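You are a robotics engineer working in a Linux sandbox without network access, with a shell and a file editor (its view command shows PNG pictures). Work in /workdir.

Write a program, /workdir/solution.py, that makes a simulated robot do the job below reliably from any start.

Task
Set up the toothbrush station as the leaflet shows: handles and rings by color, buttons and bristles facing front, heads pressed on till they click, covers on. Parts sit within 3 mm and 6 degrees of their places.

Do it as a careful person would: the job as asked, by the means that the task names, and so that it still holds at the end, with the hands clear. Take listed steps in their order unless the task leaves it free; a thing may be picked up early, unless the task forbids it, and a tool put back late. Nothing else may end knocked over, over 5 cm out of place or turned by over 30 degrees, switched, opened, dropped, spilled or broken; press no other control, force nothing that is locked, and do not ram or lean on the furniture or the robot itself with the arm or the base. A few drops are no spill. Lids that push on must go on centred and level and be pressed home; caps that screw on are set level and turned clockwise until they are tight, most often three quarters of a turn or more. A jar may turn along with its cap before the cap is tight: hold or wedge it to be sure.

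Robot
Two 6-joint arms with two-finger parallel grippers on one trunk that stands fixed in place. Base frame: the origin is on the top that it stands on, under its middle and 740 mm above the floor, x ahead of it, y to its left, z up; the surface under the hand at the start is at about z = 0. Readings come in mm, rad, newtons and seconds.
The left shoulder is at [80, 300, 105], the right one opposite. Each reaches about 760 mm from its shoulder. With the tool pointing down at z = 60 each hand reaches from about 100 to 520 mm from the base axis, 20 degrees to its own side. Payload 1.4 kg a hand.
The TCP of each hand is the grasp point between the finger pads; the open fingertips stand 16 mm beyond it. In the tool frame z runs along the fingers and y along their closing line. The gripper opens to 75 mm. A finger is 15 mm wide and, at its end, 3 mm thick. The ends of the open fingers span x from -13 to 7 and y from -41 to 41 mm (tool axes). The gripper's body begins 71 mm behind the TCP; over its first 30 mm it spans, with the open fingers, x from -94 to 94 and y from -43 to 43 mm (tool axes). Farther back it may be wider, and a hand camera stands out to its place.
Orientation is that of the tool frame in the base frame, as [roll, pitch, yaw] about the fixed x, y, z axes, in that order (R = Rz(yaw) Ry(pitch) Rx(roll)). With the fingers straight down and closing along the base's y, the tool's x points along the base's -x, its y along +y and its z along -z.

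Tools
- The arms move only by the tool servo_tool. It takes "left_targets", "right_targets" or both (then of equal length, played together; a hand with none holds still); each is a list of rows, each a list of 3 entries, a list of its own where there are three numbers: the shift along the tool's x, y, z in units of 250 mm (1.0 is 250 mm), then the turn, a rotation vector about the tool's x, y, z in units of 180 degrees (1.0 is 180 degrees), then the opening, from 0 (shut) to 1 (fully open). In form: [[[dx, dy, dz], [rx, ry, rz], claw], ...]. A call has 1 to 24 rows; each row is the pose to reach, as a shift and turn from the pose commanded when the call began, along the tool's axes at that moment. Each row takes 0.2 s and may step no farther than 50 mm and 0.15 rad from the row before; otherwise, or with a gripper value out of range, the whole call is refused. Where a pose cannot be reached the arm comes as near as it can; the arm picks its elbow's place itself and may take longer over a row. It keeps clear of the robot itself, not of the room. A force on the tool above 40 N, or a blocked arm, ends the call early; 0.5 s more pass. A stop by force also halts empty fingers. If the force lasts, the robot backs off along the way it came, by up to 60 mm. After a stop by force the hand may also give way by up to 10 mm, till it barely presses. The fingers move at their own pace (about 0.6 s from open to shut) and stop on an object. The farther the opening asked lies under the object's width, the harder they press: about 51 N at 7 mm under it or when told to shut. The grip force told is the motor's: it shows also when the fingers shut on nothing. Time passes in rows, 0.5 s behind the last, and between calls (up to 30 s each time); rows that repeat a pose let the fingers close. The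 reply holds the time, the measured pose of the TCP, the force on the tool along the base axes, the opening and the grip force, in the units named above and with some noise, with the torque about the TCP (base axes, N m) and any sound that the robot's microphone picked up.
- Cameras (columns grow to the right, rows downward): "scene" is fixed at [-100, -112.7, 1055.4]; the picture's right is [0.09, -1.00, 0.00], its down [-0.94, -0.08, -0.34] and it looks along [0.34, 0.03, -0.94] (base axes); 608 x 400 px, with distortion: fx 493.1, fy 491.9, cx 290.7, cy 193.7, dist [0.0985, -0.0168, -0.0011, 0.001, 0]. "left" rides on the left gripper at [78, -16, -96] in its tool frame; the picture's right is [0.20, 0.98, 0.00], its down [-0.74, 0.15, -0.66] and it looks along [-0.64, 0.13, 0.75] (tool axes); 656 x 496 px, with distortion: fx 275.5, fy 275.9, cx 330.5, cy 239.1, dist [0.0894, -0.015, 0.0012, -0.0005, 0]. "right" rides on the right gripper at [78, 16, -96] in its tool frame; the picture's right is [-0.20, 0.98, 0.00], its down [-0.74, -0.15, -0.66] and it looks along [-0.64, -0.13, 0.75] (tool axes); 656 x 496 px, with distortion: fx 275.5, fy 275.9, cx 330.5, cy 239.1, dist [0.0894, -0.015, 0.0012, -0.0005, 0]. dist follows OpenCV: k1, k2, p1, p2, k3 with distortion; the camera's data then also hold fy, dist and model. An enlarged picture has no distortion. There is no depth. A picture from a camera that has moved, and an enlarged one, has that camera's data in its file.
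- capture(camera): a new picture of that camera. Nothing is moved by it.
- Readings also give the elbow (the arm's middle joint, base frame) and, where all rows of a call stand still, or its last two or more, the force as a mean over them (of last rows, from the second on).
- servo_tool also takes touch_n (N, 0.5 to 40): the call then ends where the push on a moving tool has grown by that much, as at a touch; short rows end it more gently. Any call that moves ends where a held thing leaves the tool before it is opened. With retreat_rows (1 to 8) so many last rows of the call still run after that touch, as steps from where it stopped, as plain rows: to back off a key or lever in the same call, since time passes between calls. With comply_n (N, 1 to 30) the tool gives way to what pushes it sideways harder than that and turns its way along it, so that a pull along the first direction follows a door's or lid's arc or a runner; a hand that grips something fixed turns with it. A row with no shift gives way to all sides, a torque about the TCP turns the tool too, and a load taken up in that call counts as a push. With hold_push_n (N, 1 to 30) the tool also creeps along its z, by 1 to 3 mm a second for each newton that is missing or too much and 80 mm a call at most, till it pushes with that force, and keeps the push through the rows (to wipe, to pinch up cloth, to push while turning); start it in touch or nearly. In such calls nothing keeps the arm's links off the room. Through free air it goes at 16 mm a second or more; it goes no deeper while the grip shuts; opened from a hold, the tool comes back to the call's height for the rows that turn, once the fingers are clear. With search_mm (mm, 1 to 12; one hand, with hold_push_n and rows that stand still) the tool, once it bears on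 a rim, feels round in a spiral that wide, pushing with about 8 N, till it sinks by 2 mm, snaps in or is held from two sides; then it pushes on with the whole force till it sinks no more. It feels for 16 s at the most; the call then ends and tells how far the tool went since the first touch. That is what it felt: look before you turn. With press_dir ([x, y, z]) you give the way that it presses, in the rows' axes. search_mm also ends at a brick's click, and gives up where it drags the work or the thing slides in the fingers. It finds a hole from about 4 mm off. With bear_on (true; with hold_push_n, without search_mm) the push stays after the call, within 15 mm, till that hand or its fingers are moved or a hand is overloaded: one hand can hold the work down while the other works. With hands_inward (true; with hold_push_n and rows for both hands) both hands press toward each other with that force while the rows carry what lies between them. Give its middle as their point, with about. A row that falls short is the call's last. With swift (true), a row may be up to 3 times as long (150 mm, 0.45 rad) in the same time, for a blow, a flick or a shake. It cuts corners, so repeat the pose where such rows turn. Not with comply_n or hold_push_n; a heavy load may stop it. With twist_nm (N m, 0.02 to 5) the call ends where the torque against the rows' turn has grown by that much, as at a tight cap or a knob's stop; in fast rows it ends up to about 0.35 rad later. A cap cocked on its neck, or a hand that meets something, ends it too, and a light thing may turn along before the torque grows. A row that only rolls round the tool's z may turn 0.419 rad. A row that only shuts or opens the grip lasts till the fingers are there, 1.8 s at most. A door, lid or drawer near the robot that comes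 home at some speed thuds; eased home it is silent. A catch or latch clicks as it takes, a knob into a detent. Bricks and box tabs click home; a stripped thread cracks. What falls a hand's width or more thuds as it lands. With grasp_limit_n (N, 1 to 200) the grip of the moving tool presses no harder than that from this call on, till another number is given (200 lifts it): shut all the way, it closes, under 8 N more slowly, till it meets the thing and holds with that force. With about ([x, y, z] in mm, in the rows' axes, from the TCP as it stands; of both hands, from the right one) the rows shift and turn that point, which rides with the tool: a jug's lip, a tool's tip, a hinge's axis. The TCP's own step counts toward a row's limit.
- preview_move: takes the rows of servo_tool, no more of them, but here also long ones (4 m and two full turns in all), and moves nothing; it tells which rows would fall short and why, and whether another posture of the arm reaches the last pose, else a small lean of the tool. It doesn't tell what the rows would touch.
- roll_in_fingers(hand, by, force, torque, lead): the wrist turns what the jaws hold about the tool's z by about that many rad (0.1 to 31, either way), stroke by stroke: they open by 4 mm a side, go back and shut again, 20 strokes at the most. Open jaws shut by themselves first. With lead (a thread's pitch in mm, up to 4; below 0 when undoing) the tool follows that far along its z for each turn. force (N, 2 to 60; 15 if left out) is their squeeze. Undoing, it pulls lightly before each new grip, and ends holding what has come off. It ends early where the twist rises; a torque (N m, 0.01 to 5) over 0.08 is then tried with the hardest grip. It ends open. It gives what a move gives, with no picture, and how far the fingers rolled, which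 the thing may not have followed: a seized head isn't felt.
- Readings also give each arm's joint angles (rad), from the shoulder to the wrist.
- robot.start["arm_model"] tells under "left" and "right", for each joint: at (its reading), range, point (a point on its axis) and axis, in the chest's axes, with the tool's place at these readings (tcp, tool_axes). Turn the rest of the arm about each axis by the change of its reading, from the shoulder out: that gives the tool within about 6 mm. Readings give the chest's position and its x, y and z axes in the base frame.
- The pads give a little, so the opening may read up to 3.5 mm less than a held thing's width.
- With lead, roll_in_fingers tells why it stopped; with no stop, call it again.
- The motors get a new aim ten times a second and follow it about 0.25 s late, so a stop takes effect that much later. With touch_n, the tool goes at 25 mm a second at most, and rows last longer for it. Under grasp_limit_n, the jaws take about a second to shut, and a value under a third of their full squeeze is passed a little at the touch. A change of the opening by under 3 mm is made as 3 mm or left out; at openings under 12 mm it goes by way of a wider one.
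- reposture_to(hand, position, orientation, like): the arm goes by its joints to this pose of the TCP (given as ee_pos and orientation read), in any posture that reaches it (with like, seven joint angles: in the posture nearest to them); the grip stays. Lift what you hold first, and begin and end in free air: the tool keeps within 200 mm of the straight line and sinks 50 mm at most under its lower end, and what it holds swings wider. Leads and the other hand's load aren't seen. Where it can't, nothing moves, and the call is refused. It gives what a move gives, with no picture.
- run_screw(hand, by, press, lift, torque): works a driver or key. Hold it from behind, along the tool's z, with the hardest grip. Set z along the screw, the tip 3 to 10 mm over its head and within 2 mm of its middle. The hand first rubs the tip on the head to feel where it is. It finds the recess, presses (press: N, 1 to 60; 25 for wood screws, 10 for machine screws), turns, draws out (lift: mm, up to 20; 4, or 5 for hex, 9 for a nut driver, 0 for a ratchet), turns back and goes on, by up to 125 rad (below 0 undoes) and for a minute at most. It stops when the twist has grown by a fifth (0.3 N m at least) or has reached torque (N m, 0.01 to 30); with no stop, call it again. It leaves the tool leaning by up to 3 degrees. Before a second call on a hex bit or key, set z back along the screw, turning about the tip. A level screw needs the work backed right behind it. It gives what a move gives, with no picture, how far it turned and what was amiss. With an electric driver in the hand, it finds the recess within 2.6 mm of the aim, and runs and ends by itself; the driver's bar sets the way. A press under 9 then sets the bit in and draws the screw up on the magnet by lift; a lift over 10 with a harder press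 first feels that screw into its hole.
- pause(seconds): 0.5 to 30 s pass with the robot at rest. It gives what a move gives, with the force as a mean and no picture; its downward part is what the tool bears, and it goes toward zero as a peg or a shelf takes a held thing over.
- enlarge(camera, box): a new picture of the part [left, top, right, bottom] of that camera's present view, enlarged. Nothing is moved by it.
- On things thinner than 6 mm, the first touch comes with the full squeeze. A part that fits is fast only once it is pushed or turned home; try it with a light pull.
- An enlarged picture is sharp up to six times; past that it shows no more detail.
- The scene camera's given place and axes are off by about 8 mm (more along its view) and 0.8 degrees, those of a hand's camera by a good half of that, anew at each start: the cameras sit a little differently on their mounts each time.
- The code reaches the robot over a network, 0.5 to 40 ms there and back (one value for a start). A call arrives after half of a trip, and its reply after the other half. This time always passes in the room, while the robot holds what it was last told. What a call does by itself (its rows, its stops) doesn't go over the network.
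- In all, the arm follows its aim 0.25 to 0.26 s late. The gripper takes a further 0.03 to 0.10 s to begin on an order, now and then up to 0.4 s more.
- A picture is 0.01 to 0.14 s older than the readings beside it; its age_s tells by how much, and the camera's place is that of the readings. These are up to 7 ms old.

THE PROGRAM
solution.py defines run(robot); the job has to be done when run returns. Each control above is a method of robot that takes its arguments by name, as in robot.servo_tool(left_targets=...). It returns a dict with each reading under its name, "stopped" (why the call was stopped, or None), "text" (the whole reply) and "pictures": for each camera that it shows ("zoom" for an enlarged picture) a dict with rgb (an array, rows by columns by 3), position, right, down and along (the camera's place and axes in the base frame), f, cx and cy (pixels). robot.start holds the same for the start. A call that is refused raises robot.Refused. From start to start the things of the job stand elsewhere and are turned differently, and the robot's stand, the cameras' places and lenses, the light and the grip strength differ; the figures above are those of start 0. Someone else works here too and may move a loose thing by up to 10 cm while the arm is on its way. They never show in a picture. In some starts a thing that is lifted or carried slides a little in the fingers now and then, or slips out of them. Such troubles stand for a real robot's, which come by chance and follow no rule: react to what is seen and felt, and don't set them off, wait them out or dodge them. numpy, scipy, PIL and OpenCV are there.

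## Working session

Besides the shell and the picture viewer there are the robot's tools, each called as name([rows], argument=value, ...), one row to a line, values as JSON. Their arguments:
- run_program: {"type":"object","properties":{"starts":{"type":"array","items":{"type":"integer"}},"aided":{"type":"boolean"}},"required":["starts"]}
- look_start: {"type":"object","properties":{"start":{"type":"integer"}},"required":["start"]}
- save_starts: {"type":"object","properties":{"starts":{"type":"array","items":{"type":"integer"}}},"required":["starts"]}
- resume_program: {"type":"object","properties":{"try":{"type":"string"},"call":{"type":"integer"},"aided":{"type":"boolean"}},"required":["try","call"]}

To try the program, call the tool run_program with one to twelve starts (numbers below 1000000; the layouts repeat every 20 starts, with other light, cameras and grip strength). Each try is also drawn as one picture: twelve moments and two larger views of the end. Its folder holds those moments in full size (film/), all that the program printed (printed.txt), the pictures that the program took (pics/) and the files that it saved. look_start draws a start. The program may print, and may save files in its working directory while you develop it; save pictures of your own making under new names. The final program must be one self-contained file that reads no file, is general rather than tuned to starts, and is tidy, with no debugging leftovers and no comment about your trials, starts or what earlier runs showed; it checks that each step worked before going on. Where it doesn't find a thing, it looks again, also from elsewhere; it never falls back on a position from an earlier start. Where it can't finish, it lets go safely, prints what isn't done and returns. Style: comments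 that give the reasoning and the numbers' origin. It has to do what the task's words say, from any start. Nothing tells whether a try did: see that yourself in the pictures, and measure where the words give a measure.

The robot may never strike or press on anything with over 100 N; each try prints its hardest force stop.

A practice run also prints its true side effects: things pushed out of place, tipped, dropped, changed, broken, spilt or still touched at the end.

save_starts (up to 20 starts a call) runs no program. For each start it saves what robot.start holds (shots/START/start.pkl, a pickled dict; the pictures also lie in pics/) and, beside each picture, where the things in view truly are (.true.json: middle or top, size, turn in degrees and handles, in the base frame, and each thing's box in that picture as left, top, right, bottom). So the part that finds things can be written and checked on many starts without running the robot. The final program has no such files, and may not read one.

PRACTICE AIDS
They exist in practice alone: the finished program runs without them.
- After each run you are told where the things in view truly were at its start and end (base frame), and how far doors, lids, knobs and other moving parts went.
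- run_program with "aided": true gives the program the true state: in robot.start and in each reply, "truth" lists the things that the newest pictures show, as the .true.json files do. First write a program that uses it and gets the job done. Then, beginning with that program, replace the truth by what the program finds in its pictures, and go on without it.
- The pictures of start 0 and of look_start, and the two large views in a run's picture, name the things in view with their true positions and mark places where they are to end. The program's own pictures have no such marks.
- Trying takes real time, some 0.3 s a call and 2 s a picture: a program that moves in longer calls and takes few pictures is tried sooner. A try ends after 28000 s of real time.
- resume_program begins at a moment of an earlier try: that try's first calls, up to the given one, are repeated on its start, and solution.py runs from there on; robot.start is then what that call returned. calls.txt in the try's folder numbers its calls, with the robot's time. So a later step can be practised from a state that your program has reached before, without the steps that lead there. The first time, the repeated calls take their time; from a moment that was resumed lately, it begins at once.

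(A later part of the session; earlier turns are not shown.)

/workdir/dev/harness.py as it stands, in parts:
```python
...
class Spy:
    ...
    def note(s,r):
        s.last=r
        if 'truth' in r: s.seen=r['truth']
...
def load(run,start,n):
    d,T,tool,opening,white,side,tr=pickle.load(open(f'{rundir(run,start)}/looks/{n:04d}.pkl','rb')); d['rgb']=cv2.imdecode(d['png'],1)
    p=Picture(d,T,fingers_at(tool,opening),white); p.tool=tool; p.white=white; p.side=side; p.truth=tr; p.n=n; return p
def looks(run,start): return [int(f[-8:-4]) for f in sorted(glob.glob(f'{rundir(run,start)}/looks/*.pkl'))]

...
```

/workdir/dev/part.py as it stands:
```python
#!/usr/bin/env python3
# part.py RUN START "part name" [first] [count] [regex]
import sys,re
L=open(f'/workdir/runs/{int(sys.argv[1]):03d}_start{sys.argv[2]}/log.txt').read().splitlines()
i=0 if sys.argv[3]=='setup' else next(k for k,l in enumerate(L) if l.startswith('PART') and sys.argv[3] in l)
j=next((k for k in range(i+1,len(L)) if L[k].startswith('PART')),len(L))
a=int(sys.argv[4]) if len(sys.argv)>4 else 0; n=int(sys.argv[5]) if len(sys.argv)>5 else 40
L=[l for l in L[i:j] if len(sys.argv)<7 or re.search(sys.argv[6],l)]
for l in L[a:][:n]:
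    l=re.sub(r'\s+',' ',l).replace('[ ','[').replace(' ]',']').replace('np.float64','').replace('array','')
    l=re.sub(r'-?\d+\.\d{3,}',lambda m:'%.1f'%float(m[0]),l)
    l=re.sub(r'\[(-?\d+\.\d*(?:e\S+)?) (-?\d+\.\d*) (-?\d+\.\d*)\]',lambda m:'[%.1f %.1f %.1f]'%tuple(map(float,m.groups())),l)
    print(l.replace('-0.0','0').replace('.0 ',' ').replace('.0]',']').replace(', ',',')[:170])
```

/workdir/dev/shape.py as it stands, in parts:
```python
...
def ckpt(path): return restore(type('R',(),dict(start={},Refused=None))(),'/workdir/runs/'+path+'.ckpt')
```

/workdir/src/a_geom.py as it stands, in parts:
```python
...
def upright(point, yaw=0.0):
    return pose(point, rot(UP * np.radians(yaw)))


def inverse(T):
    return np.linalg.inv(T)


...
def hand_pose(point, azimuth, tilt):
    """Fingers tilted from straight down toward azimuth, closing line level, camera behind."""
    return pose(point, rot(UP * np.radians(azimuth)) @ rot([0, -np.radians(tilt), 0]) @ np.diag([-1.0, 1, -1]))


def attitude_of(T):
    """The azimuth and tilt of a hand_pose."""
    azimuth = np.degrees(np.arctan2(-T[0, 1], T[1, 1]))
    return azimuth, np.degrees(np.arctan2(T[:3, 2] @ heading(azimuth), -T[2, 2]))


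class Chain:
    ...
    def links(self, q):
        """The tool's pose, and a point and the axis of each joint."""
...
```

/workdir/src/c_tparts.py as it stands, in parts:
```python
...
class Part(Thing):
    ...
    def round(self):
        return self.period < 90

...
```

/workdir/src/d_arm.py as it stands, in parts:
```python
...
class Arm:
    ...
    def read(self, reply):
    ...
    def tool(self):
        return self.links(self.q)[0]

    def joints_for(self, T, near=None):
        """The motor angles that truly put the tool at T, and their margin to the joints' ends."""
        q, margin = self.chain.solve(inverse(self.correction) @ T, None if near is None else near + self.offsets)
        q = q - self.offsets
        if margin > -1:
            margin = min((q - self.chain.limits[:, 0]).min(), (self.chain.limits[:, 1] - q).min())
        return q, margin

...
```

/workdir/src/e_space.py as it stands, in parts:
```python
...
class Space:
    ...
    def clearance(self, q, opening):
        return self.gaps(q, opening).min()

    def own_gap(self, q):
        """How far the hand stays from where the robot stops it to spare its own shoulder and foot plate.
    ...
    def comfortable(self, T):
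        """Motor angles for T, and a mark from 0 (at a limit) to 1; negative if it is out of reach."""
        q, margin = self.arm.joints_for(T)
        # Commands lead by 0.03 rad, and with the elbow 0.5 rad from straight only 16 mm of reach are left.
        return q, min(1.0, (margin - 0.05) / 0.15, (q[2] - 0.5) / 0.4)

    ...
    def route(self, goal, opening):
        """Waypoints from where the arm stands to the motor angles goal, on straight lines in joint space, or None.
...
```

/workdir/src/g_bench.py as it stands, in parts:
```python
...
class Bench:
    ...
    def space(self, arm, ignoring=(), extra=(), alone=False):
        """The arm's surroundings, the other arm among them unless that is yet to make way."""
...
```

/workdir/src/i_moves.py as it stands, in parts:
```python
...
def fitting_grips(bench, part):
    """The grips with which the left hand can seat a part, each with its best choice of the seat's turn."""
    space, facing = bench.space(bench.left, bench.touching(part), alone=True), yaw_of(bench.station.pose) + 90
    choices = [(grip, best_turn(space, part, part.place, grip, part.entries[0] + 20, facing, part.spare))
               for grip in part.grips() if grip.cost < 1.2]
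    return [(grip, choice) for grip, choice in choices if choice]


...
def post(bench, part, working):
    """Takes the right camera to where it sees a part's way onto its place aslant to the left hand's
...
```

run_program(starts=[3,13], aided=true)

```text
start 3: the program ran to its end; ended at 1454 s after 1167 calls; force stops 0; side effects: none; picture: runs/030_start3/film.png
truly, at the start (base frame, mm): toothbrush station middle [292.0, -64.0, 18.0], turned 164.0 degrees; drip insert middle [232.0, -452.0, 12.0], turned -95.0 degrees; rinsing tumbler middle [323.0, -526.0, 40.0], turned -95.0 degrees; travel toothpaste middle [335.0, -391.0, 47.0], turned -95.0 degrees; floss pot middle [329.0, -457.0, 21.0], turned -95.0 degrees; blue brush handle middle [403.0, 160.0, 74.0], turned -90.0 degrees; blue name ring middle [282.0, 220.0, 9.0], turned -90.0 degrees; bristle cover middle [227.0, 295.0, 19.0], turned -26.0 degrees; pink brush handle middle [403.0, 280.0, 74.0], turned -90.0 degrees; pink name ring middle [282.0, 100.0, 9.0], turned -90.0 degrees; bristle cover middle [244.0, 213.0, 19.0], turned 129.0 degrees; green brush handle middle [403.0, 100.0, 74.0], turned -90.0 degrees; green name ring middle [270.0, 291.0, 9.0], turned 34.0 degrees; bristle cover middle [225.0, 160.0, 19.0], turned -90.0 degrees; orange brush handle middle [403.0, 220.0, 74.0], turned -90.0 degrees; orange name ring middle [282.0, 160.0, 9.0], turned -90.0 degrees
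truly, at the end (base frame, mm): toothbrush station middle [210.0, -20.0, 18.0], turned -180.0 degrees; drip insert middle [211.0, 9.0, 20.0], turned -180.0 degrees; rinsing tumbler middle [266.0, 9.0, 52.0], turned -46.0 degrees; travel toothpaste middle [205.0, 9.0, 59.0], turned 1.0 degrees; floss pot middle [151.0, 8.0, 33.0], turned -79.0 degrees; blue brush handle middle [306.0, -57.0, 82.0], turned -180.0 degrees; blue name ring middle [307.0, -57.0, 129.0], turned 154.0 degrees; bristle cover middle [179.0, -56.0, 188.0], turned 180.0 degrees; pink brush handle middle [242.0, -58.0, 82.0], turned -180.0 degrees; pink name ring middle [242.0, -59.0, 129.0], turned -117.0 degrees; bristle cover middle [242.0, -54.0, 188.0], turned 1.0 degrees; green brush handle middle [179.0, -59.0, 82.0], turned 179.0 degrees; green name ring middle [179.0, -59.0, 129.0], turned -137.0 degrees; bristle cover middle [305.0, -54.0, 188.0], turned 180.0 degrees; orange brush handle middle [115.0, -59.0, 82.0], turned -179.0 degrees; orange name ring middle [115.0, -59.0, 129.0], turned -149.0 degrees
The station is set up.

start 13: the program ran to its end; ended at 1560 s after 1304 calls; force stops 0; side effects: none; picture: runs/030_start13/film.png
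truly, at the start (base frame, mm): toothbrush station middle [198.0, -27.0, 18.0], turned -76.0 degrees; drip insert middle [183.0, -363.0, 12.0], turned -83.0 degrees; rinsing tumbler middle [287.0, -417.0, 40.0], turned -83.0 degrees; floss pot middle [278.0, -347.0, 21.0], turned -83.0 degrees; blue brush handle middle [353.0, 260.0, 74.0], turned -90.0 degrees; blue name ring middle [232.0, 320.0, 9.0], turned -90.0 degrees; bristle cover middle [175.0, 380.0, 19.0], turned -90.0 degrees; pink brush handle middle [353.0, 380.0, 74.0], turned -90.0 degrees; pink name ring middle [232.0, 200.0, 9.0], turned -90.0 degrees; bristle cover middle [175.0, 320.0, 19.0], turned -90.0 degrees; green brush handle middle [353.0, 200.0, 74.0], turned -90.0 degrees; green name ring middle [223.0, 371.0, 9.0], turned -138.0 degrees; bristle cover middle [175.0, 260.0, 19.0], turned -90.0 degrees; orange brush handle middle [353.0, 320.0, 74.0], turned -90.0 degrees; orange name ring middle [232.0, 260.0, 9.0], turned -90.0 degrees; bristle cover middle [175.0, 200.0, 19.0], turned -90.0 degrees
truly, at the end (base frame, mm): toothbrush station middle [253.0, 3.0, 18.0], turned -178.0 degrees; drip insert middle [250.0, 33.0, 20.0], turned -178.0 degrees; rinsing tumbler middle [306.0, 36.0, 52.0], turned -73.0 degrees; travel toothpaste middle [244.0, 33.0, 59.0], turned 5.0 degrees; floss pot middle [190.0, 30.0, 33.0], turned -8.0 degrees; blue brush handle middle [350.0, -31.0, 82.0], turned -179.0 degrees; blue name ring middle [350.0, -31.0, 129.0], turned 134.0 degrees; bristle cover middle [158.0, -34.0, 188.0], turned 7.0 degrees; pink brush handle middle [286.0, -34.0, 82.0], turned -178.0 degrees; pink name ring middle [286.0, -34.0, 129.0], turned -115.0 degrees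; bristle cover middle [287.0, -29.0, 188.0], turned -177.0 degrees; green brush handle middle [222.0, -36.0, 82.0], turned -179.0 degrees; green name ring middle [222.0, -36.0, 129.0], turned 54.0 degrees; bristle cover middle [351.0, -27.0, 188.0], turned -179.0 degrees; orange brush handle middle [158.0, -39.0, 82.0], turned -179.0 degrees; orange name ring middle [158.0, -39.0, 129.0], turned -129.0 degrees
The station is set up.
```

```bash
cd /workdir; cat dev/sum.py | head -40; python3 dev/sum.py 30
```

```text
#!/usr/bin/env python3
# compact summary: sum.py RUN [START..]
import sys,glob,re,itertools
ds=sorted(glob.glob(f'/workdir/runs/{int(sys.argv[1]):03d}_*'),key=lambda d:int(d.split('start')[1]))
for d in ds:
    if len(sys.argv)>2 and d.split('start')[1] not in sys.argv[2:]: continue
    try: L=open(d+'/log.txt').read().splitlines()
    except Exception: continue
    out=[];last=0;part='setup'
    for l in L:
        l=re.sub(r'\s+',' ',l).strip()
        if l.startswith('PART'): part=l[5:].replace(' of the','').replace(' brush','')
        m=re.match(r'CHECKPOINT (\S+) call (\d+)',l)
        if m:
            n=int(m[2]); 
            if n-last>(120 if part in('setup','drip insert') else 75): out.append(f'[{part} {n-last}c]')
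            last=n
        if re.match(r'TROUBLE|STOP|FAILED|SKIPPED|gone|\w*Error|\S*Trouble',l):
            out.append(re.sub(r'the |of |brush ','',l).replace('TROUBLE ','')[:70])
    res=[]
    for k,g in itertools.groupby(out,key=lambda s:re.sub(r'\d+$','',s)):
        g=list(g); res.append(g[0]+(f' x{len(g)}' if len(g)>1 else ''))
    print('==',d.split('/')[-1],'done',sum(l.startswith('DONE') for l in L),'calls',last,'|',' ; '.join(res)[:900])
== 030_start3 done 20 calls 1166 | STOP call 966 right out reach [ 177.09 -332.41 94.61] [-0.8 0.6 -0.2] ; right arm was stopped on its way: out reach 966 ; STOP call 989 right out reach [ 178.04 -326.91 94.43] [ 0.8 -0.6 0.3] ; right arm was stopped on its way: out reach 989 ; STOP call 1011 right out reach [ 178.6 -325.43 94.24] [0. 0.4 0.4] ; right arm was stopped on its way: out reach 1011 ; [toothpaste 161c]
== 030_start13 done 20 calls 1303 | [blue ring 97c] ; STOP call 779 left out reach [195.18 321.7 39.1 ] [-0.2 -0.9 0.1] ; STOP call 781 left out reach [195.15 321.71 39.04] [0.2 0.5 0.9] ; STOP call 783 left out reach [195.15 321.73 39.04] [ 1.4 -0.4 1.4] ; STOP call 840 left out reach [191.74 378.44 54.33] [-1.2 -0.7 0. ] ; cover green isn't where it was 841 ; [cover green 102c]
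```

```bash
cd /workdir; ls runs/030_start3 | head -40 | tr '\n' ' '; grep -n -E "^ *(965|966|967)\b" runs/030_start3/calls.txt | cut -c1-400; python3 dev/part.py 30 3 toothpaste 0 40 | cut -c1-200; cat src/e_space.py
```

```text
calls.txt film film.png inspect.ckpt log.txt looks p0.ckpt p1.ckpt p10.ckpt p11.ckpt p12.ckpt p13.ckpt p14.ckpt p15.ckpt p16.ckpt p17.ckpt p18.ckpt p19.ckpt p2.ckpt p3.ckpt p4.ckpt p5.ckpt p6.ckpt p7.ckpt p8.ckpt p9.ckpt pics printed.txt setup.ckpt solution.py 965:965 1196.3 s servo_tool
966:966 1197.1 s reposture_to
967:967 1199.7 s servo_tool
PART toothpaste
 restage right toothpaste 6.7 ((90.0),(34.0)) [237 117.9 4] -30.0
 round 2 of 2 [-2.3 3.7 0.4] [0.4 0.1 0] [-2.3 3.7 0.4] 0.2 931
 examine toothpaste [341.8 -391.3 4] -95 0.6 moved [0.3 -0.2 0.1] [-0.2 -0.3 -0.7] 0.94 False 932
 examine toothpaste [341.5 -391.5 3.8] -95.2 0.5 moved [-0.3 -0.1 -0.2] [0.1 0 -0.2] 0.95 False 936
 gripped 37 [0 -0.2 0.6] ((-5.5),(34.3)) 56.5
 examine toothpaste [342.2 -391.9 47.1] -95.5 0.4 moved [0.2 -0.3 -0.2] [0.2 0.3 -0.2] 0.93 False 940
 round 1 of 1 [-2.4 -0.3 -5.1] [-0.4 -0.1 0] [-2.4 -0.3 -5.1] 0 943
 examine toothpaste [234.4 115.7 46.9] -30.1 0.5 moved [0.1 0.1 -0.1] [-0.1 0.1 0.1] 0.94 False 944
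 plan 2.85 ((90.0),(38.0)) ((-89.5),(37.8))
 round 10 of 12 [-0.4 -0.2 1] [0 0.3 0.4] [-0.1 -0.1 0] 0.1 956
 examine toothpaste [236.8 118.2 3.9] 150.8 0.5 moved [-0.2 -0.7 -0.1] [-0.4 0.2 0.3] 0.96 False 957
 examine toothpaste [237 117.8 4.2] 151 0.7 moved [0.1 -0.4 0.4] [-0.2 0 0.2] 0.93 False 960
 gripped 37 [1 -0.1 0.9] ((-118.9),(38.1)) 56.5
 examine toothpaste [238.4 117.7 48] 151 1.1 moved [1.1 -0.6 0.1] [-0.3 -0.4 0] 0.95 False 964
 post ((1.08),([93.59,-70.73,129.14]),((25.5),(56.0)))
 STOP call 966 right out of reach [177.1 -332.4 94.6] [-0.8 0.6 -0.2]
 TROUBLE the right arm was stopped on its way: out of reach 966
 round 1 of 1 [-0.6 -0.5 1.4] [-0.1 0 0] [-0.6 -0.5 1.4] 0 968
 examine toothpaste [326.2 205.9 52.1] 179.9 0.9 moved [-0.1 0.2 0.3] [-0.2 -0.1 -0.1] 0.89 False 969
 plan 2.62 ((90.0),(34.0)) ((-89.5),(33.8))
 round 2 of 2 [-0.9 0.2 1.7] [0.3 0.2 0] [-0.9 0.2 1.7] 0.1 978
 examine toothpaste [324.8 204.6 4.3] 179.3 0.2 moved [-0.1 0 0.3] [-0.1 0.2 0.2] 0.93 False 979
 examine toothpaste [324.8 204.7 4.2] 178.7 0.2 moved [-0.1 0.1 -0.1] [0.1 0.1 -0.6] 0.96 False 982
 gripped 37 [0.1 0.2 0.1] ((-91.6),(34.3)) 56.5
 examine toothpaste [322.7 204.6 47] 178.5 0.3 moved [-0.2 -0.1 0.5] [-0.1 -0.3 -0.2] 0.91 False 987
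 post ((1.05),([93.43,-70.48,129.14]),((25.4),(56.0)))
 STOP call 989 right out of reach [178 -326.9 94.4] [0.8 -0.6 0.3]
 TROUBLE the right arm was stopped on its way: out of reach 989
 round 1 of 1 [-0.5 -0.6 2.8] [-0.1 0 0] [-0.5 -0.6 2.8] 0 991
 examine toothpaste [324.4 205.9 52.5] -179.8 0.1 moved [0 0 -0.1] [0 -0.1 0] 0.94 False 992
 plan 2.55 ((90.0),(34.0)) ((-89.5),(33.8))
 round 2 of 2 [-0.4 -0.8 1.2] [0.1 0.1 -0.1] [-0.4 -0.8 1.2] 0.3 1001
 examine toothpaste [325.6 205.5 4.3] 179.7 0.4 moved [0.4 -0.5 0.4] [-0.3 0.1 0.5] 0.93 False 1002
 examine toothpaste [325.4 205.3 4] 179.7 0.3 moved [-0.2 -0.2 -0.3] [0 0.1 0] 0.94 False 1005
 gripped 36.5 [0.6 1.4 2.6] ((-90.3),(34.1)) 56.5
 examine toothpaste [323.9 205.7 42.8] 179.9 0.4 moved [1.2 0.4 0] [0.1 -0.4 0.2] 0.92 False 1009
 post ((1.04),([93.32,-70.32,129.14]),((25.3),(56.0)))
 STOP call 1011 right out of reach [178.6 -325.4 94.2] [0 0.4 0.4]
 TROUBLE the right arm was stopped on its way: out of reach 1011


# ----------------------------------------------------------------------------------------------
# Keeping clear
# ----------------------------------------------------------------------------------------------
def skin(pieces, spacing=13.0):
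    """Points spread over the surfaces of convex pieces."""
    points = []
    for piece in pieces:
        if piece.planes is not None:
            for a, b, c in piece.corners[ConvexHull(piece.corners).simplices]:
                n = int(max(np.linalg.norm(edge) for edge in (b - a, c - a, c - b)) / spacing) + 1
                points += [a + (i * (b - a) + j * (c - a)) / n for i in range(n + 1) for j in range(n + 1 - i)]
    # One point to a cell, the outermost.
    points = np.array(points)
    points = points[np.argsort(-np.linalg.norm(points - points.mean(0), axis=1))]
    return points[np.unique(np.floor(points / spacing), axis=0, return_index=True)[1]]


FINGER_SKIN = {side: np.vstack([skin(FINGERS[side][:1], 6), skin(FINGERS[side][1:])]) for side in (-1, 1)}
PALM_SKIN = {side: np.vstack([skin(PALM, 18), skin([CAMERAS[side]])]) for side in CAMERAS}


def off_axis(points, height):
    """How far points are from the z axis between 0 and a height."""
    return np.linalg.norm(points - np.clip(points, 0, [0, 0, height]), axis=-1)


def beam(a, b, radius):
    """A piece that wraps a link from a to b."""
    ball = radius * np.vstack([np.eye(3), -np.eye(3), 0.58 * (2 * slab((1, 1), (-0.5, 0.5))[::4])]) * 1.1
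    return Piece(np.vstack([a + ball, b + ball]))


Choice = collections.namedtuple("Choice", "mark poses note")


class Space:
    """Measures how far an arm, with what it holds, stays from a set of things."""
    ENOUGH = 25.0  # mm: more than this isn't told apart

    def __init__(self, arm, things, held=None):
        """held is a thing whose pose is given in the tool's frame."""
        self.arm = arm
        self.solids = [(inverse(thing.pose), piece) for thing in things for piece in thing.pieces
                       if piece.planes is not None]
        self.middles = np.array([carry(inverse(back), piece.middle) for back, piece in self.solids])
        self.radii = np.array([piece.radius for _, piece in self.solids])
        self.load = np.zeros((0, 3)) if held is None else carry(held.pose, skin(held.pieces, 9))

    def gaps_to(self, points, radius=0.0):
        """The least gap between balls round the points and each of the solids."""
        gaps = np.full(len(self.solids), self.ENOUGH)
        near = np.linalg.norm(points[:, None] - self.middles, axis=2) < self.radii + self.ENOUGH + radius
        for i in np.flatnonzero(near.any(0)):
            back, piece = self.solids[i]
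            depth = carry(back, points[near[:, i]]) @ piece.planes[:, :3].T + piece.planes[:, 3]
            gaps[i] = min(self.ENOUGH, depth.max(1).min() - radius)
        return gaps

    def gap_to(self, points):
        return self.gaps_to(points).min()

    def gaps(self, q, opening):
        """The gaps (mm) at these motor angles: to each solid, to the robot itself and to the table."""
        tool, joints, _ = self.arm.links(q)
        local = np.vstack([FINGER_SKIN[side] + [0, side * opening / 2, 0] for side in (-1, 1)]
                          + [PALM_SKIN[self.arm.side]])
        points = carry(tool, np.vstack([local, self.load]))
        links = np.vstack([np.linspace(joints[2], joints[3], 6), joints[4:]])
        camera = carry(tool, CAMERAS[self.arm.side].middle)
        return np.r_[np.minimum(self.gaps_to(points), self.gaps_to(links, 42)), self.own_gap(q) + 4, camera[2] - 36,
                     points[:, 2].min() + 12]

    def clearance(self, q, opening):
        return self.gaps(q, opening).min()

    def own_gap(self, q):
        """How far the hand stays from where the robot stops it to spare its own shoulder and foot plate.

        The limits are fitted to what preview_move tells, and widened by the 8 mm that commands lead."""
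        chain = self.arm.chain
        camera, palm = carry(chain.forward(q), [CAMERAS[self.arm.side].middle, [-36, 0, -39]]) - chain.base
        return min(off_axis(camera, 95) - 83, off_axis(palm, 110) - 140,
                   np.linalg.norm(camera - np.clip(camera, [-25, -100, 0], [45, 100, 35])) - 41)

    def sight_line(self, T, point):
        return np.linspace(point, carry(T, self.arm.mount[:3, 3]), 14)[1:]

    def shouldered(self, T, point):
        """From 0 to 1: how nearly the arm's shoulder, 56 mm in radius, hides a point from the camera at a pose."""
        return np.clip((80 - off_axis(self.sight_line(T, point) - self.arm.chain.base, 120).min()) / 24, 0, 1)

    def blindness(self, T, point):
        """From 0 to 1.5: how much the things or the shoulder hide a point from the camera at a pose."""
        return np.clip(1 - self.gap_to(self.sight_line(T, point)) / 10, 1.5 * self.shouldered(T, point) ** 2, 1.5)

    def comfortable(self, T):
        """Motor angles for T, and a mark from 0 (at a limit) to 1; negative if it is out of reach."""
        q, margin = self.arm.joints_for(T)
        # Commands lead by 0.03 rad, and with the elbow 0.5 rad from straight only 16 mm of reach are left.
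        return q, min(1.0, (margin - 0.05) / 0.15, (q[2] - 0.5) / 0.4)

    def best(self, options, opening, least=4.0):
        """Of (cost, poses) or (cost, poses, note) options, the one whose poses are the easiest to reach
        and the clearest, or None if none keeps least mm clear."""
        winner, top = None, -np.inf
        for cost, poses, *note in sorted(options, key=lambda option: option[0]):
            if 2 - cost <= top:
                break
            comfort, clear = 1.0, 18.0
            for T in poses:
                q, mark = self.comfortable(T)
                comfort = min(comfort, mark)
                clear = min(clear, self.clearance(q, opening)) if mark > 0 else 0
                if clear < least or comfort + clear / 18 - cost <= top:
                    break
            else:
                top = comfort + clear / 18 - cost
                winner = Choice(top, poses, note[0] if note else None)
        return winner

    def ways_out(self, q):
        """Motor angles with the hand higher than at q, leaning or drawn in where it has to be."""
        T = self.arm.links(q)[0]
        azimuth, tilt = attitude_of(T)
        inward = unit((self.arm.chain.base - T[:3, 3]) * [1, 1, 0])
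        ways = []
        for lift in (45, 100, 160, 220):
            for pull, lean in ((0, 0), (0, 12), (40, 0), (40, 12), (80, 12), (80, 25), (130, 25), (-40, 25), (-60, 40)):
                point = T[:3, 3] + lift * UP + pull * inward
                q, mark = self.comfortable(hand_pose(point, azimuth, min(tilt + lean, 50)))
                if mark > 0 and point[2] < 340 and self.own_gap(q) > 0:
                    ways.append(q)
                    break
        return ways

    def hubs(self):
        """Motor angles with the hand high over the table, all round the arm's front."""
        poses = [hand_pose(self.arm.chain.base + reach * heading(azimuth) + height * UP, azimuth, tilt)
                 for azimuth in range(-60, 91, 25) for reach, height, tilt in ((240, 210, 12), (300, 300, 45), (420, 260, 36))]
        return [q for q, mark in map(self.comfortable, poses) if mark > 0]

    def scattered(self, q, count):
        """Motor angles at random round q, to get out of a corner that no simple lift leaves."""
        trials = q + np.random.default_rng(0).normal(size=(8 * count, 6)) * [0.3, 0.2, 0.25, 0.25, 0.3, 0.3]
        low, high = self.arm.chain.limits.T
        return (trial for trial in trials if (trial > low + 0.05).all() and (trial < high - 0.05).all() and trial[2] > 0.5)

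    def route(self, goal, opening):
        """Waypoints from where the arm stands to the motor angles goal, on straight lines in joint space, or None.

        It is the shortest way that keeps 15 mm clear, or else 9 or 4. From a thing that is nearer than
        that at one of its ends, it draws away by 25 mm for each rad."""
        ends, known = [self.arm.q, goal], {}

        def clear(q, wanted):
            for each in ends + [q]:
                if each.tobytes() not in known:
                    known[each.tobytes()] = self.gaps(each, opening)
            least = np.minimum(*(known[end.tobytes()] - 2 + 25 * np.abs(q - end).max() for end in ends))
            return (known[q.tobytes()] >= np.minimum(wanted, least)).all()

        def open_way(a, b, wanted):
            line = np.linspace(a, b, int(np.abs(b - a).max() / 0.035) + 2)
            return all(clear(q, wanted) for q in [*line[4::8], *line[2::4], *line])

        stops = self.ways_out(self.arm.q) + self.ways_out(goal) + self.hubs()
        for wanted, extra in ((15, 0), (9, 0), (9, 20), (4, 30)):
            nodes = ends + [q for q in stops if clear(q, wanted)]
            for end in ends:
                nodes += itertools.islice((q for q in self.scattered(end, extra) if clear(q, wanted)), extra)
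            nodes = np.array(nodes)
            lengths = np.abs(nodes[:, None] - nodes) @ [1, 1, 1, 1, 0.3, 0.3] + 0.05
            for _ in range(600):
                before, way = dijkstra(lengths, indices=1, return_predecessors=True)[1], [0]
                if before[0] < 0:
                    break
                while way[-1] != 1:
                    way.append(before[way[-1]])
                legs = [sorted(leg) for leg in zip(way, way[1:])]
                # The legs at the ends are the likeliest to be blocked.
                blocked = next((leg for leg in sorted(legs) if not open_way(*nodes[leg], wanted)), None)
                if blocked is None:
                    return list(nodes[way])
                lengths[blocked, blocked[::-1]] = np.inf
        return None
```

```bash
cd /workdir; cat > /tmp/t9.py <<'EOF'
exec(open('/workdir/dev/env.py').read())
np.set_printoptions(precision=2,suppress=True,linewidth=200)
b=ckpt('030_start3/p17'); a=b.right
print(a.chain.limits.T, a.offsets)
a.correction=np.eye(4)
a.q=a.joints_for(PARKS['right'])[0]
sp=b.space(a,alone=True)
q,m=sp.comfortable(hand_pose([93.59,-70.73,129.14],25.5,56)); print(q,m)
r=sp.route(q,75)
for w in r: print('way',w,a.links(w)[0][:3,3])
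for x,y in zip(r,r[1:]):
    for q in np.linspace(x,y,12):
        T=a.links(q)[0]; print(q,T[:3,3].round(),np.round(attitude_of(T)),round(sp.own_gap(q)),round(sp.clearance(q,75)))
b=ckpt('030_start13/p12'); a=b.left
for n in looks(30,13):
    if 770<n<790 or 835<n<845:
        p=load(30,13,n); a.correction=np.eye(4); q,m=a.joints_for(p.tool); print(n,p.side,p.tool[:3,3],np.round(attitude_of(p.tool)),q,round(m,2),round(b.space(a).own_gap(q)))
EOF
python3 /tmp/t9.py; python3 dev/part.py 30 13 "cover of the green" 0 22 | cut -c1-160;  python3 dev/part.py 30 13 "cover of the pink" 0 14 | cut -c1-160
```

```text
[[-2.58 -1.54  0.03 -1.54  0.03 -2.06]
 [ 3.02  2.06  3.05  1.54  3.11  2.06]] [-0.01  0.   -0.01 -0.02 -0.   -0.03]
[ 1.94 -0.34  2.25  1.14  2.55  1.45] 1.0
way [-0.31 -0.23  1.77  1.38  1.58  0.05] [ 270. -370.  190.]
way [ 1.14 -0.26  1.49  1.16  1.57  0.02] [186.68 -28.22 299.99]
way [ 1.9  -0.47  2.26  1.25  2.47  1.31] [ 104.66 -106.67  136.46]
way [ 1.94 -0.34  2.25  1.14  2.55  1.45] [ 93.59 -70.73 129.14]
[-0.31 -0.23  1.77  1.38  1.58  0.05] [ 270. -370.  190.] [-20.  15.] 118 25
[-0.18 -0.24  1.74  1.36  1.58  0.05] [ 286. -343.  198.] [-12.  18.] 122 25
[-0.05 -0.24  1.72  1.34  1.58  0.05] [ 298. -314.  206.] [-5. 20.] 127 25
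[ 0.08 -0.24  1.69  1.32  1.58  0.04] [ 306. -281.  215.] [ 3. 23.] 132 25
[ 0.21 -0.24  1.67  1.3   1.58  0.04] [ 309. -247.  224.] [11. 26.] 137 25
[ 0.35 -0.25  1.64  1.28  1.58  0.04] [ 307. -212.  233.] [19. 29.] 142 25
[ 0.48 -0.25  1.62  1.26  1.58  0.04] [ 300. -177.  244.] [26. 31.] 148 25
[ 0.61 -0.25  1.59  1.24  1.58  0.03] [ 287. -143.  254.] [34. 34.] 153 25
[ 0.74 -0.26  1.57  1.22  1.58  0.03] [ 269. -110.  265.] [42. 37.] 160 25
[ 0.88 -0.26  1.54  1.2   1.57  0.03] [246. -79. 276.] [50. 40.] 166 25
[ 1.01 -0.26  1.52  1.18  1.57  0.03] [219. -52. 288.] [57. 42.] 172 25
[ 1.14 -0.26  1.49  1.16  1.57  0.02] [187. -28. 300.] [65. 45.] 179 25
[ 1.14 -0.26  1.49  1.16  1.57  0.02] [187. -28. 300.] [65. 45.] 179 25
[ 1.21 -0.28  1.56  1.17  1.65  0.14] [172. -32. 280.] [61. 42.] 168 25
[ 1.28 -0.3   1.63  1.18  1.74  0.26] [158. -38. 261.] [57. 39.] 159 25
[ 1.35 -0.32  1.7   1.18  1.82  0.38] [146. -44. 243.] [53. 37.] 150 22
[ 1.42 -0.34  1.77  1.19  1.9   0.49] [135. -52. 226.] [49. 36.] 141 14
[ 1.48 -0.36  1.84  1.2   1.98  0.61] [126. -60. 210.] [45. 36.] 133 19
[ 1.55 -0.37  1.91  1.21  2.06  0.73] [118. -68. 194.] [41. 36.] 124 17
[ 1.62 -0.39  1.98  1.21  2.14  0.84] [113. -77. 180.] [38. 38.] 115 17
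[ 1.69 -0.41  2.05  1.22  2.22  0.96] [108. -85. 167.] [35. 40.] 104 17
[ 1.76 -0.43  2.12  1.23  2.3   1.08] [106. -93. 156.] [32. 44.] 90 20
[ 1.83 -0.45  2.19  1.24  2.39  1.19] [ 105. -100.  145.] [30. 47.] 78 17
[ 1.9  -0.47  2.26  1.25  2.47  1.31] [ 105. -107.  136.] [28. 51.] 66 17
[ 1.9  -0.47  2.26  1.25  2.47  1.31] [ 105. -107.  136.] [28. 51.] 66 17
[ 1.9  -0.45  2.26  1.24  2.47  1.32] [ 104. -103.  136.] [28. 52.] 69 17
[ 1.9  -0.44  2.26  1.23  2.48  1.34] [ 103. -100.  135.] [28. 52.] 71 17
[ 1.91 -0.43  2.26  1.22  2.49  1.35] [102. -97. 135.] [28. 53.] 73 18
[ 1.91 -0.42  2.26  1.21  2.5   1.36] [101. -93. 134.] [27. 53.] 75 19
[ 1.92 -0.41  2.26  1.2   2.5   1.37] [100. -90. 133.] [27. 54.] 77 20
[ 1.92 -0.4   2.26  1.19  2.51  1.39] [ 99. -87. 133.] [27. 54.] 79 22
[ 1.92 -0.39  2.25  1.18  2.52  1.4 ] [ 98. -84. 132.] [26. 54.] 82 24
[ 1.93 -0.37  2.25  1.17  2.52  1.41] [ 97. -80. 131.] [26. 55.] 84 23
[ 1.93 -0.36  2.25  1.16  2.53  1.42] [ 96. -77. 131.] [26. 55.] 86 20
[ 1.94 -0.35  2.25  1.15  2.54  1.44] [ 95. -74. 130.] [26. 56.] 88 17
[ 1.94 -0.34  2.25  1.14  2.55  1.45] [ 94. -71. 129.] [25. 56.] 90 14
772 left [191.52 319.04  81.48] [ -1. -18.] [-0.06 -0.07  2.17  1.38  1.67 -0.1 ] 0.16 29
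773 left [196.23 325.2   81.91] [ -1. -18.] [-0.09 -0.06  2.15  1.38  1.68 -0.12] 0.16 35
777 left [194.78 320.83  47.8 ] [ -1. -18.] [-0.07 -0.01  2.25  1.24  1.67 -0.11] 0.3 29
786 left [197.29 321.81  81.69] [ -0. -17.] [-0.07 -0.06  2.15  1.37  1.67 -0.1 ] 0.16 35
788 left [329.72 355.64  81.15] [ 30. -17.] [-0.26  0.43  1.55  1.47  1.57  0.22] 0.07 165
789 left [334.93 358.21  81.28] [ 30. -17.] [-0.26  0.45  1.52  1.48  1.58  0.21] 0.05 170
836 left [194.53 380.55  81.02] [-0. -1.] [-0.39 -0.29  2.25  1.22  1.66 -0.42] 0.32 39
837 left [199.22 384.52  83.67] [-0. -1.] [-0.39 -0.26  2.23  1.22  1.66 -0.43] 0.32 45
844 left [175.75 358.89 137.27] [48. 18.] [-0.42 -0.69  2.23  1.33  1.76  0.36] 0.2 20
PART cover of the green brush
 restage left cover of the green brush 4.9 ((90.0),(-2.0)) [325 219 4] -120.0
 round 1 of 1 [4.7 4 2.6] [0 0 0] [4.7 4 2.6] 0.5 836
 examine cover of the green brush [187.9 379.8 7.1] -90.1 0.6 moved [0 0.3 0] [0.1 0.3 0.2] 0.98 False 837
 STOP call 840 left out of reach [191.7 378.4 54.3] [-1.2 -0.7 0]
 TROUBLE the cover of the green brush isn't where it was 841
 round 0 of 0 [0 0 0] [0 0 0] [0 0 0] 0 844
 scan cover of the green brush [177.89 369.78] 0.99 (([179.6 ,373.32,3.52]),-90) 845
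 plan 1.91 ((90.0),(30.0)) ((-87.6),(29.7))
 round 1 of 1 [-4.5 4.7 0.9] [-0.1 0 -0.1] [-4.5 4.7 0.9] 0.5 848
 examine cover of the green brush [184.8 199.4 4.8] -90.4 0.5 moved [0 0.3 0.2] [0.4 0 0.5] 1 False 849
 examine cover of the green brush [184.2 199.4 4.9] -91 1 moved [-0.6 0 0.1] [0.6 0.1 -0.6] 1 False 853
 gripped 18.8 [-0.2 0.2 0.6] ((-0.9),(29.8)) 34
 examine cover of the green brush [184.6 200.5 48.5] -91.2 0.6 moved [0.1 1.1 0.7] [-0.2 0 -0.1] 0.99 False 857
 post (2.0,([175.95,-131.56,290.89]),((47.6),(44.0)))
 round 9 of 9 [-3.6 -0.9 2.1] [0 0.2 0.8] [0 0 0] 0 859
 watch [2.6 0.7 -2] 0.98 860
 round 10 of 10 [-2.9 -0.5 2.1] [-0.1 0.7 -0.3] [0 0 0] 0 862
 examine cover of the green brush [227.9 -30.1 220.7] -177.4 3.1 moved [-0.1 0.7 0.3] [0.5 0.1 0.2] 0.98 False 863
 measure [7.5 -10.7 46.9] [-2.5 -1.5 0.3] moved [-0.2 0 0.1] [0.8 0.3 -0.5] [-1.2 -1.2 0] [0 0 0] [[0.97,0.93],[0.9,0.91]] 864
 measure [-1.4 -0.3 26.7] [-0.1 0.3 -0.1] moved [-0.1 0 0.1] [1.1 0.4 -0.5] [-0.2 -0.4 -0.7] [0 0 0] [[1.0,0.98],[0.88,0.87]] 870
 measure [1.1 -0.3 30.4] [0.6 0 -0.5] moved [0 0 0.1] [-0.5 0.1 0.3] [-0.2 -0.2 -0.3] [0 0 0] [[1.0,1],[0.88,0.88]] 875
PART cover of the pink brush
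 restage left cover of the pink brush 4.1 ((90.0),(-18.0)) [325 351 4] -60.0
 round 3 of 3 [5 6.3 0.4] [0.1 -0.2 0.1] [5 6.3 0.4] 0.6 772
 examine cover of the pink brush [187.1 320.9 7.3] -90.3 0.7 moved [0.1 0.2 -0.1] [0 0.3 0] 0.98 False 773
 examine cover of the pink brush [188.6 321.7 6.4] -90.3 0.9 moved [1.5 0.8 -1] [-0.1 0.2 0] 0.97 False 777
 STOP call 779 left out of reach [195.2 321.7 39.1] [-0.2 -0.9 0.1]
 STOP call 781 left out of reach [195.2 321.7 39] [0.2 0.5 0.9]
 STOP call 783 left out of reach [195.2 321.7 39] [1.4 -0.4 1.4]
 gripped 18.8 [-0.1 -0.1 -5.9] ((-0.2),(-17.9)) 38
 examine cover of the pink brush [191.2 322.1 48.4] -89.7 0.4 moved [0.3 0.2 -0.6] [-0.1 0 0.5] 0.99 False 786
 round 1 of 1 [5.2 2.5 0.1] [0 0 -0.1] [5.2 2.5 0.1] 0.5 788
 examine cover of the pink brush [329.7 355.5 48] -59.5 0.1 moved [0 0 0] [-0.1 0 0.4] 1 False 789
 plan 3.47 ((90.0),(34.0)) ((-88.5),(34.1))
 round 1 of 1 [1.3 -0.8 3.6] [-0.1 -0.1 0] [1.3 -0.8 3.6] 0.1 798
```

```bash
cd /workdir; sed -n 944,972p runs/030_start3/calls.txt | tr '\n' ';'; cat > /tmp/t9.py <<'EOF'
exec(open('/workdir/dev/env.py').read())
np.set_printoptions(precision=2,suppress=True,linewidth=200)
b=ckpt('030_start3/p17'); a=b.right
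a.correction=np.eye(4); b.left.correction=np.eye(4)
b.left.q=b.left.joints_for(load(30,3,964).tool)[0]
a.q=a.joints_for(PARKS['right'])[0]
part=b.sundries[2]; b.left.load=part; part.pose=upright([238.4,117.7,48],151); b.left.hold=inverse(b.left.tool)@part.pose
sp=b.space(a)
q,m=sp.comfortable(hand_pose([93.59,-70.73,129.14],25.5,56)); print(q,m)
r=sp.route(q,75)
for w in r: print('way',w,a.links(w)[0][:3,3])
for n in looks(30,3):
    if 1011<n<1060:
        p=load(30,3,n)
        if p.side=='right': print(n,p.tool[:3,3],np.round(attitude_of(p.tool)),a.joints_for(p.tool)[0])
EOF
python3 /tmp/t9.py;  python3 dev/part.py 30 3 toothpaste 40 12 | cut -c1-200; grep -n "class Chain" -A75 src/a_geom.py
```

```text
944 1148.6 s enlarge;945 1150.2 s servo_tool;946 1151.7 s servo_tool;947 1153.4 s servo_tool;948 1154.3 s servo_tool;949 1155.2 s servo_tool;950 1157.4 s servo_tool;951 1163.2 s servo_tool;952 1163.9 s servo_tool;953 1164.7 s servo_tool;954 1170.3 s servo_tool;955 1171.6 s servo_tool;956 1171.6 s capture;957 1172.5 s enlarge;958 1173.5 s servo_tool;959 1175.6 s servo_tool;960 1175.6 s enlarge;961 1177.0 s servo_tool;962 1179.1 s servo_tool;963 1180.8 s servo_tool;964 1180.9 s enlarge;965 1196.3 s servo_tool;966 1197.1 s reposture_to;967 1199.7 s servo_tool;968 1199.7 s capture;969 1199.7 s enlarge;970 1201.4 s servo_tool;971 1202.8 s servo_tool;972 1204.3 s servo_tool;[ 1.94 -0.34  2.25  1.14  2.55  1.45] 1.0
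way [-0.31 -0.23  1.77  1.38  1.58  0.05] [ 270. -370.  190.]
way [ 1.14 -0.26  1.49  1.16  1.57  0.02] [186.68 -28.22 299.99]
way [ 1.9  -0.47  2.26  1.25  2.47  1.31] [ 104.66 -106.67  136.46]
way [ 1.94 -0.34  2.25  1.14  2.55  1.45] [ 93.59 -70.73 129.14]
1034 [ 422.56 -104.91  101.25] [110.  20.] [ 0.46  0.52  1.26  1.35  1.23 -1.43]
1035 [ 420.8  -100.84   98.9 ] [110.  19.] [ 0.48  0.53  1.25  1.35  1.24 -1.41]
1040 [ 423.17 -101.57   99.2 ] [110.  19.] [ 0.47  0.53  1.24  1.35  1.24 -1.41]
1044 [ 423.68 -101.58   99.36] [110.  19.] [ 0.47  0.54  1.23  1.35  1.24 -1.42]
1049 [ 423.89 -101.57  100.17] [110.  19.] [ 0.47  0.53  1.23  1.35  1.24 -1.42]
1054 [ 424.   -101.64  100.76] [110.  19.] [ 0.47  0.53  1.23  1.35  1.24 -1.42]
1059 [ 423.98 -101.66  101.31] [110.  19.] [ 0.47  0.53  1.23  1.35  1.24 -1.41]
 round 1 of 1 [0.1 0 0] [0 0 0] [0.1 0 0] 0 1013
 examine toothpaste [326 207.4 48.4] -179.6 0.3 moved [0 0 -0.1] [0.1 0 0.1] 0.9 False 1014
 plan 2.59 ((90.0),(34.0)) ((-89.5),(33.8))
 round 2 of 2 [-0.2 0.5 1.4] [0.1 0.1 -0.1] [-0.2 0.5 1.4] 0.3 1022
 examine toothpaste [324.6 204.8 4.3] 178.3 0.4 moved [0 0 0.3] [-0.3 0.1 -0.1] 0.94 False 1023
 examine toothpaste [324.4 204.4 3.8] 178 0.4 moved [-0.2 -0.5 -0.6] [0.1 0.1 -0.4] 0.95 False 1026
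 gripped 37 [-0.1 -0.4 0.8] ((-92.7),(33.7)) 56.5
 examine toothpaste [325.1 204.1 45.8] 177.6 0.6 moved [-0.1 0.5 0.4] [-0.1 -0.4 -0.2] 0.92 False 1030
 post ((1.3),([420.13,-105.31,95.35]),((110.1),(20.0)))
 round 6 of 6 [-1.3 4.7 -2.8] [-0.9 0.4 -0.5] [0 0 0] 0 1034
 watch [2.5 -0.8 0.1] 0.9 1035
 round 7 of 8 [-0.8 0.3 -0.8] [0.3 0.2 -0.1] [0 0 0] 0 1037
96:class Chain:
97-    """An arm's six moving joints, from robot.start["arm_model"]."""
98-    MOVING = [0, 1, 3, 4, 5, 6]
99-
100-    def __init__(self, model, chest):
101-        self.home = np.array(model["at"])[self.MOVING]
102-        self.limits = np.array(model["range"])[self.MOVING]
103-        self.points = np.array(model["point"])[self.MOVING] + chest
104-        self.axes = unit(np.array(model["axis"], float)[self.MOVING])
105-        self.tool = pose(np.array(model["tcp"]) + chest,
106-                         Rotation.from_matrix(np.array(model["tool_axes"]).T).as_matrix())
107-        self.base = self.points[0] * [1, 1, 0]
108-
109-    def links(self, q):
110-        """The tool's pose, and a point and the axis of each joint."""
111-        R, t = np.eye(3), np.zeros(3)
112-        points, axes = np.empty((6, 3)), np.empty((6, 3))
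113-        for j in range(6):
114-            points[j], axes[j] = R @ self.points[j] + t, R @ self.axes[j]
115-            turn = rot(axes[j] * (q[j] - self.home[j]))
116-            R, t = turn @ R, turn @ (t - points[j]) + points[j]
117-        return pose(t, R) @ self.tool, points, axes
118-
119-    def forward(self, q):
120-        return self.links(q)[0]
121-
122-    def guess(self, T):
123-        """Joint angles near those of T: the shoulder faces it and the wrist rolls to its azimuth."""
124-        facing = np.arctan2(T[1, 3] - self.base[1], T[0, 3] - self.base[0])
125-        roll = np.radians(wrap(attitude_of(T)[0] - np.degrees(facing)))
126-        return self.home + [facing * self.axes[0, 2], 0, 0.3, -0.3, 0, roll * self.axes[5, 2]]
127-
128-    def solve(self, T, q=None):
129-        """The joint angles for T and how far (rad) they stay inside their ranges, -1 if out of reach."""
130-        q = self.guess(T) if q is None else q.copy()
131-        for _ in range(25):
132-            now, points, axes = self.links(q)
133-            # 200 mm, about the hand's length, makes turns comparable with shifts.
134-            error = np.r_[T[:3, 3] - now[:3, 3], 200 * cv2.Rodrigues(T[:3, :3] @ now[:3, :3].T)[0].ravel()]
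135-            if np.abs(error).max() < 0.02:
136-                return q, min((q - self.limits[:, 0]).min(), (self.limits[:, 1] - q).min())
137-            J = np.hstack([np.cross(axes, now[:3, 3] - points), 200 * axes]).T
138-            step = np.linalg.solve(J.T @ J + 10 * np.eye(6), J.T @ error)
139-            q += step * min(1.0, 0.5 / np.abs(step).max())
140-        return q, -1.0
141-
142-
143-class Trouble(Exception):
144-    """A step can't go on as planned."""
145-
146-
147-class Lost(Trouble):
148-    """A part has to be looked for."""
```

```bash
cd /workdir; cat > /tmp/t9.py <<'EOF'
exec(open('/workdir/dev/env.py').read())
np.set_printoptions(precision=2,suppress=True,linewidth=200)
b=ckpt('030_start3/p17'); a=b.right
a.correction=np.eye(4); b.left.correction=np.eye(4)
b.left.q=b.left.joints_for(load(30,3,964).tool)[0]
a.q=a.joints_for(PARKS['right'])[0]; a.opening=52
part=b.sundries[2]; b.left.load=part; part.pose=upright([238.4,117.7,48],151); b.left.hold=inverse(b.left.tool)@part.pose
grips=fitting_grips(b,part)
g,there=[(g,t) for g,t in grips if abs(attitude_of(g.pose)[1]-38)<1][0]
def rt(route,**k):
    for w in route: print('way',w,a.links(w)[0][:3,3],np.round(attitude_of(a.links(w)[0])))
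a.run_through=rt; a.grip=lambda *x,**k:None
t=time.time()
post(b,part,there.note@g.pose); print(time.time()-t)
EOF
python3 /tmp/t9.py
```

```text
way [-0.31 -0.23  1.77  1.38  1.58  0.05] [ 270. -370.  190.] [-20.  15.]
way [ 1.14 -0.26  1.49  1.16  1.57  0.02] [186.68 -28.22 299.99] [65. 45.]
way [ 1.9  -0.47  2.26  1.25  2.47  1.31] [ 104.66 -106.67  136.45] [28. 51.]
way [ 1.94 -0.34  2.25  1.14  2.55  1.45] [ 93.6  -70.74 129.14] [26. 56.]
19.468581438064575
```

```bash
cd /workdir; ls runs/030_start3/film; ls runs/030_start3/pics | tail -5; ls runs/030_start3/pics | wc -l
```

```text
00_0s.png
01_57s.png
02_93s.png
03_155s.png
04_248s.png
05_346s.png
06_531s.png
07_698s.png
08_860s.png
09_1061s.png
10_1243s.png
11_1454s.png
990_zoom.png
994_zoom.json
994_zoom.png
998_zoom.json
998_zoom.png
988
```

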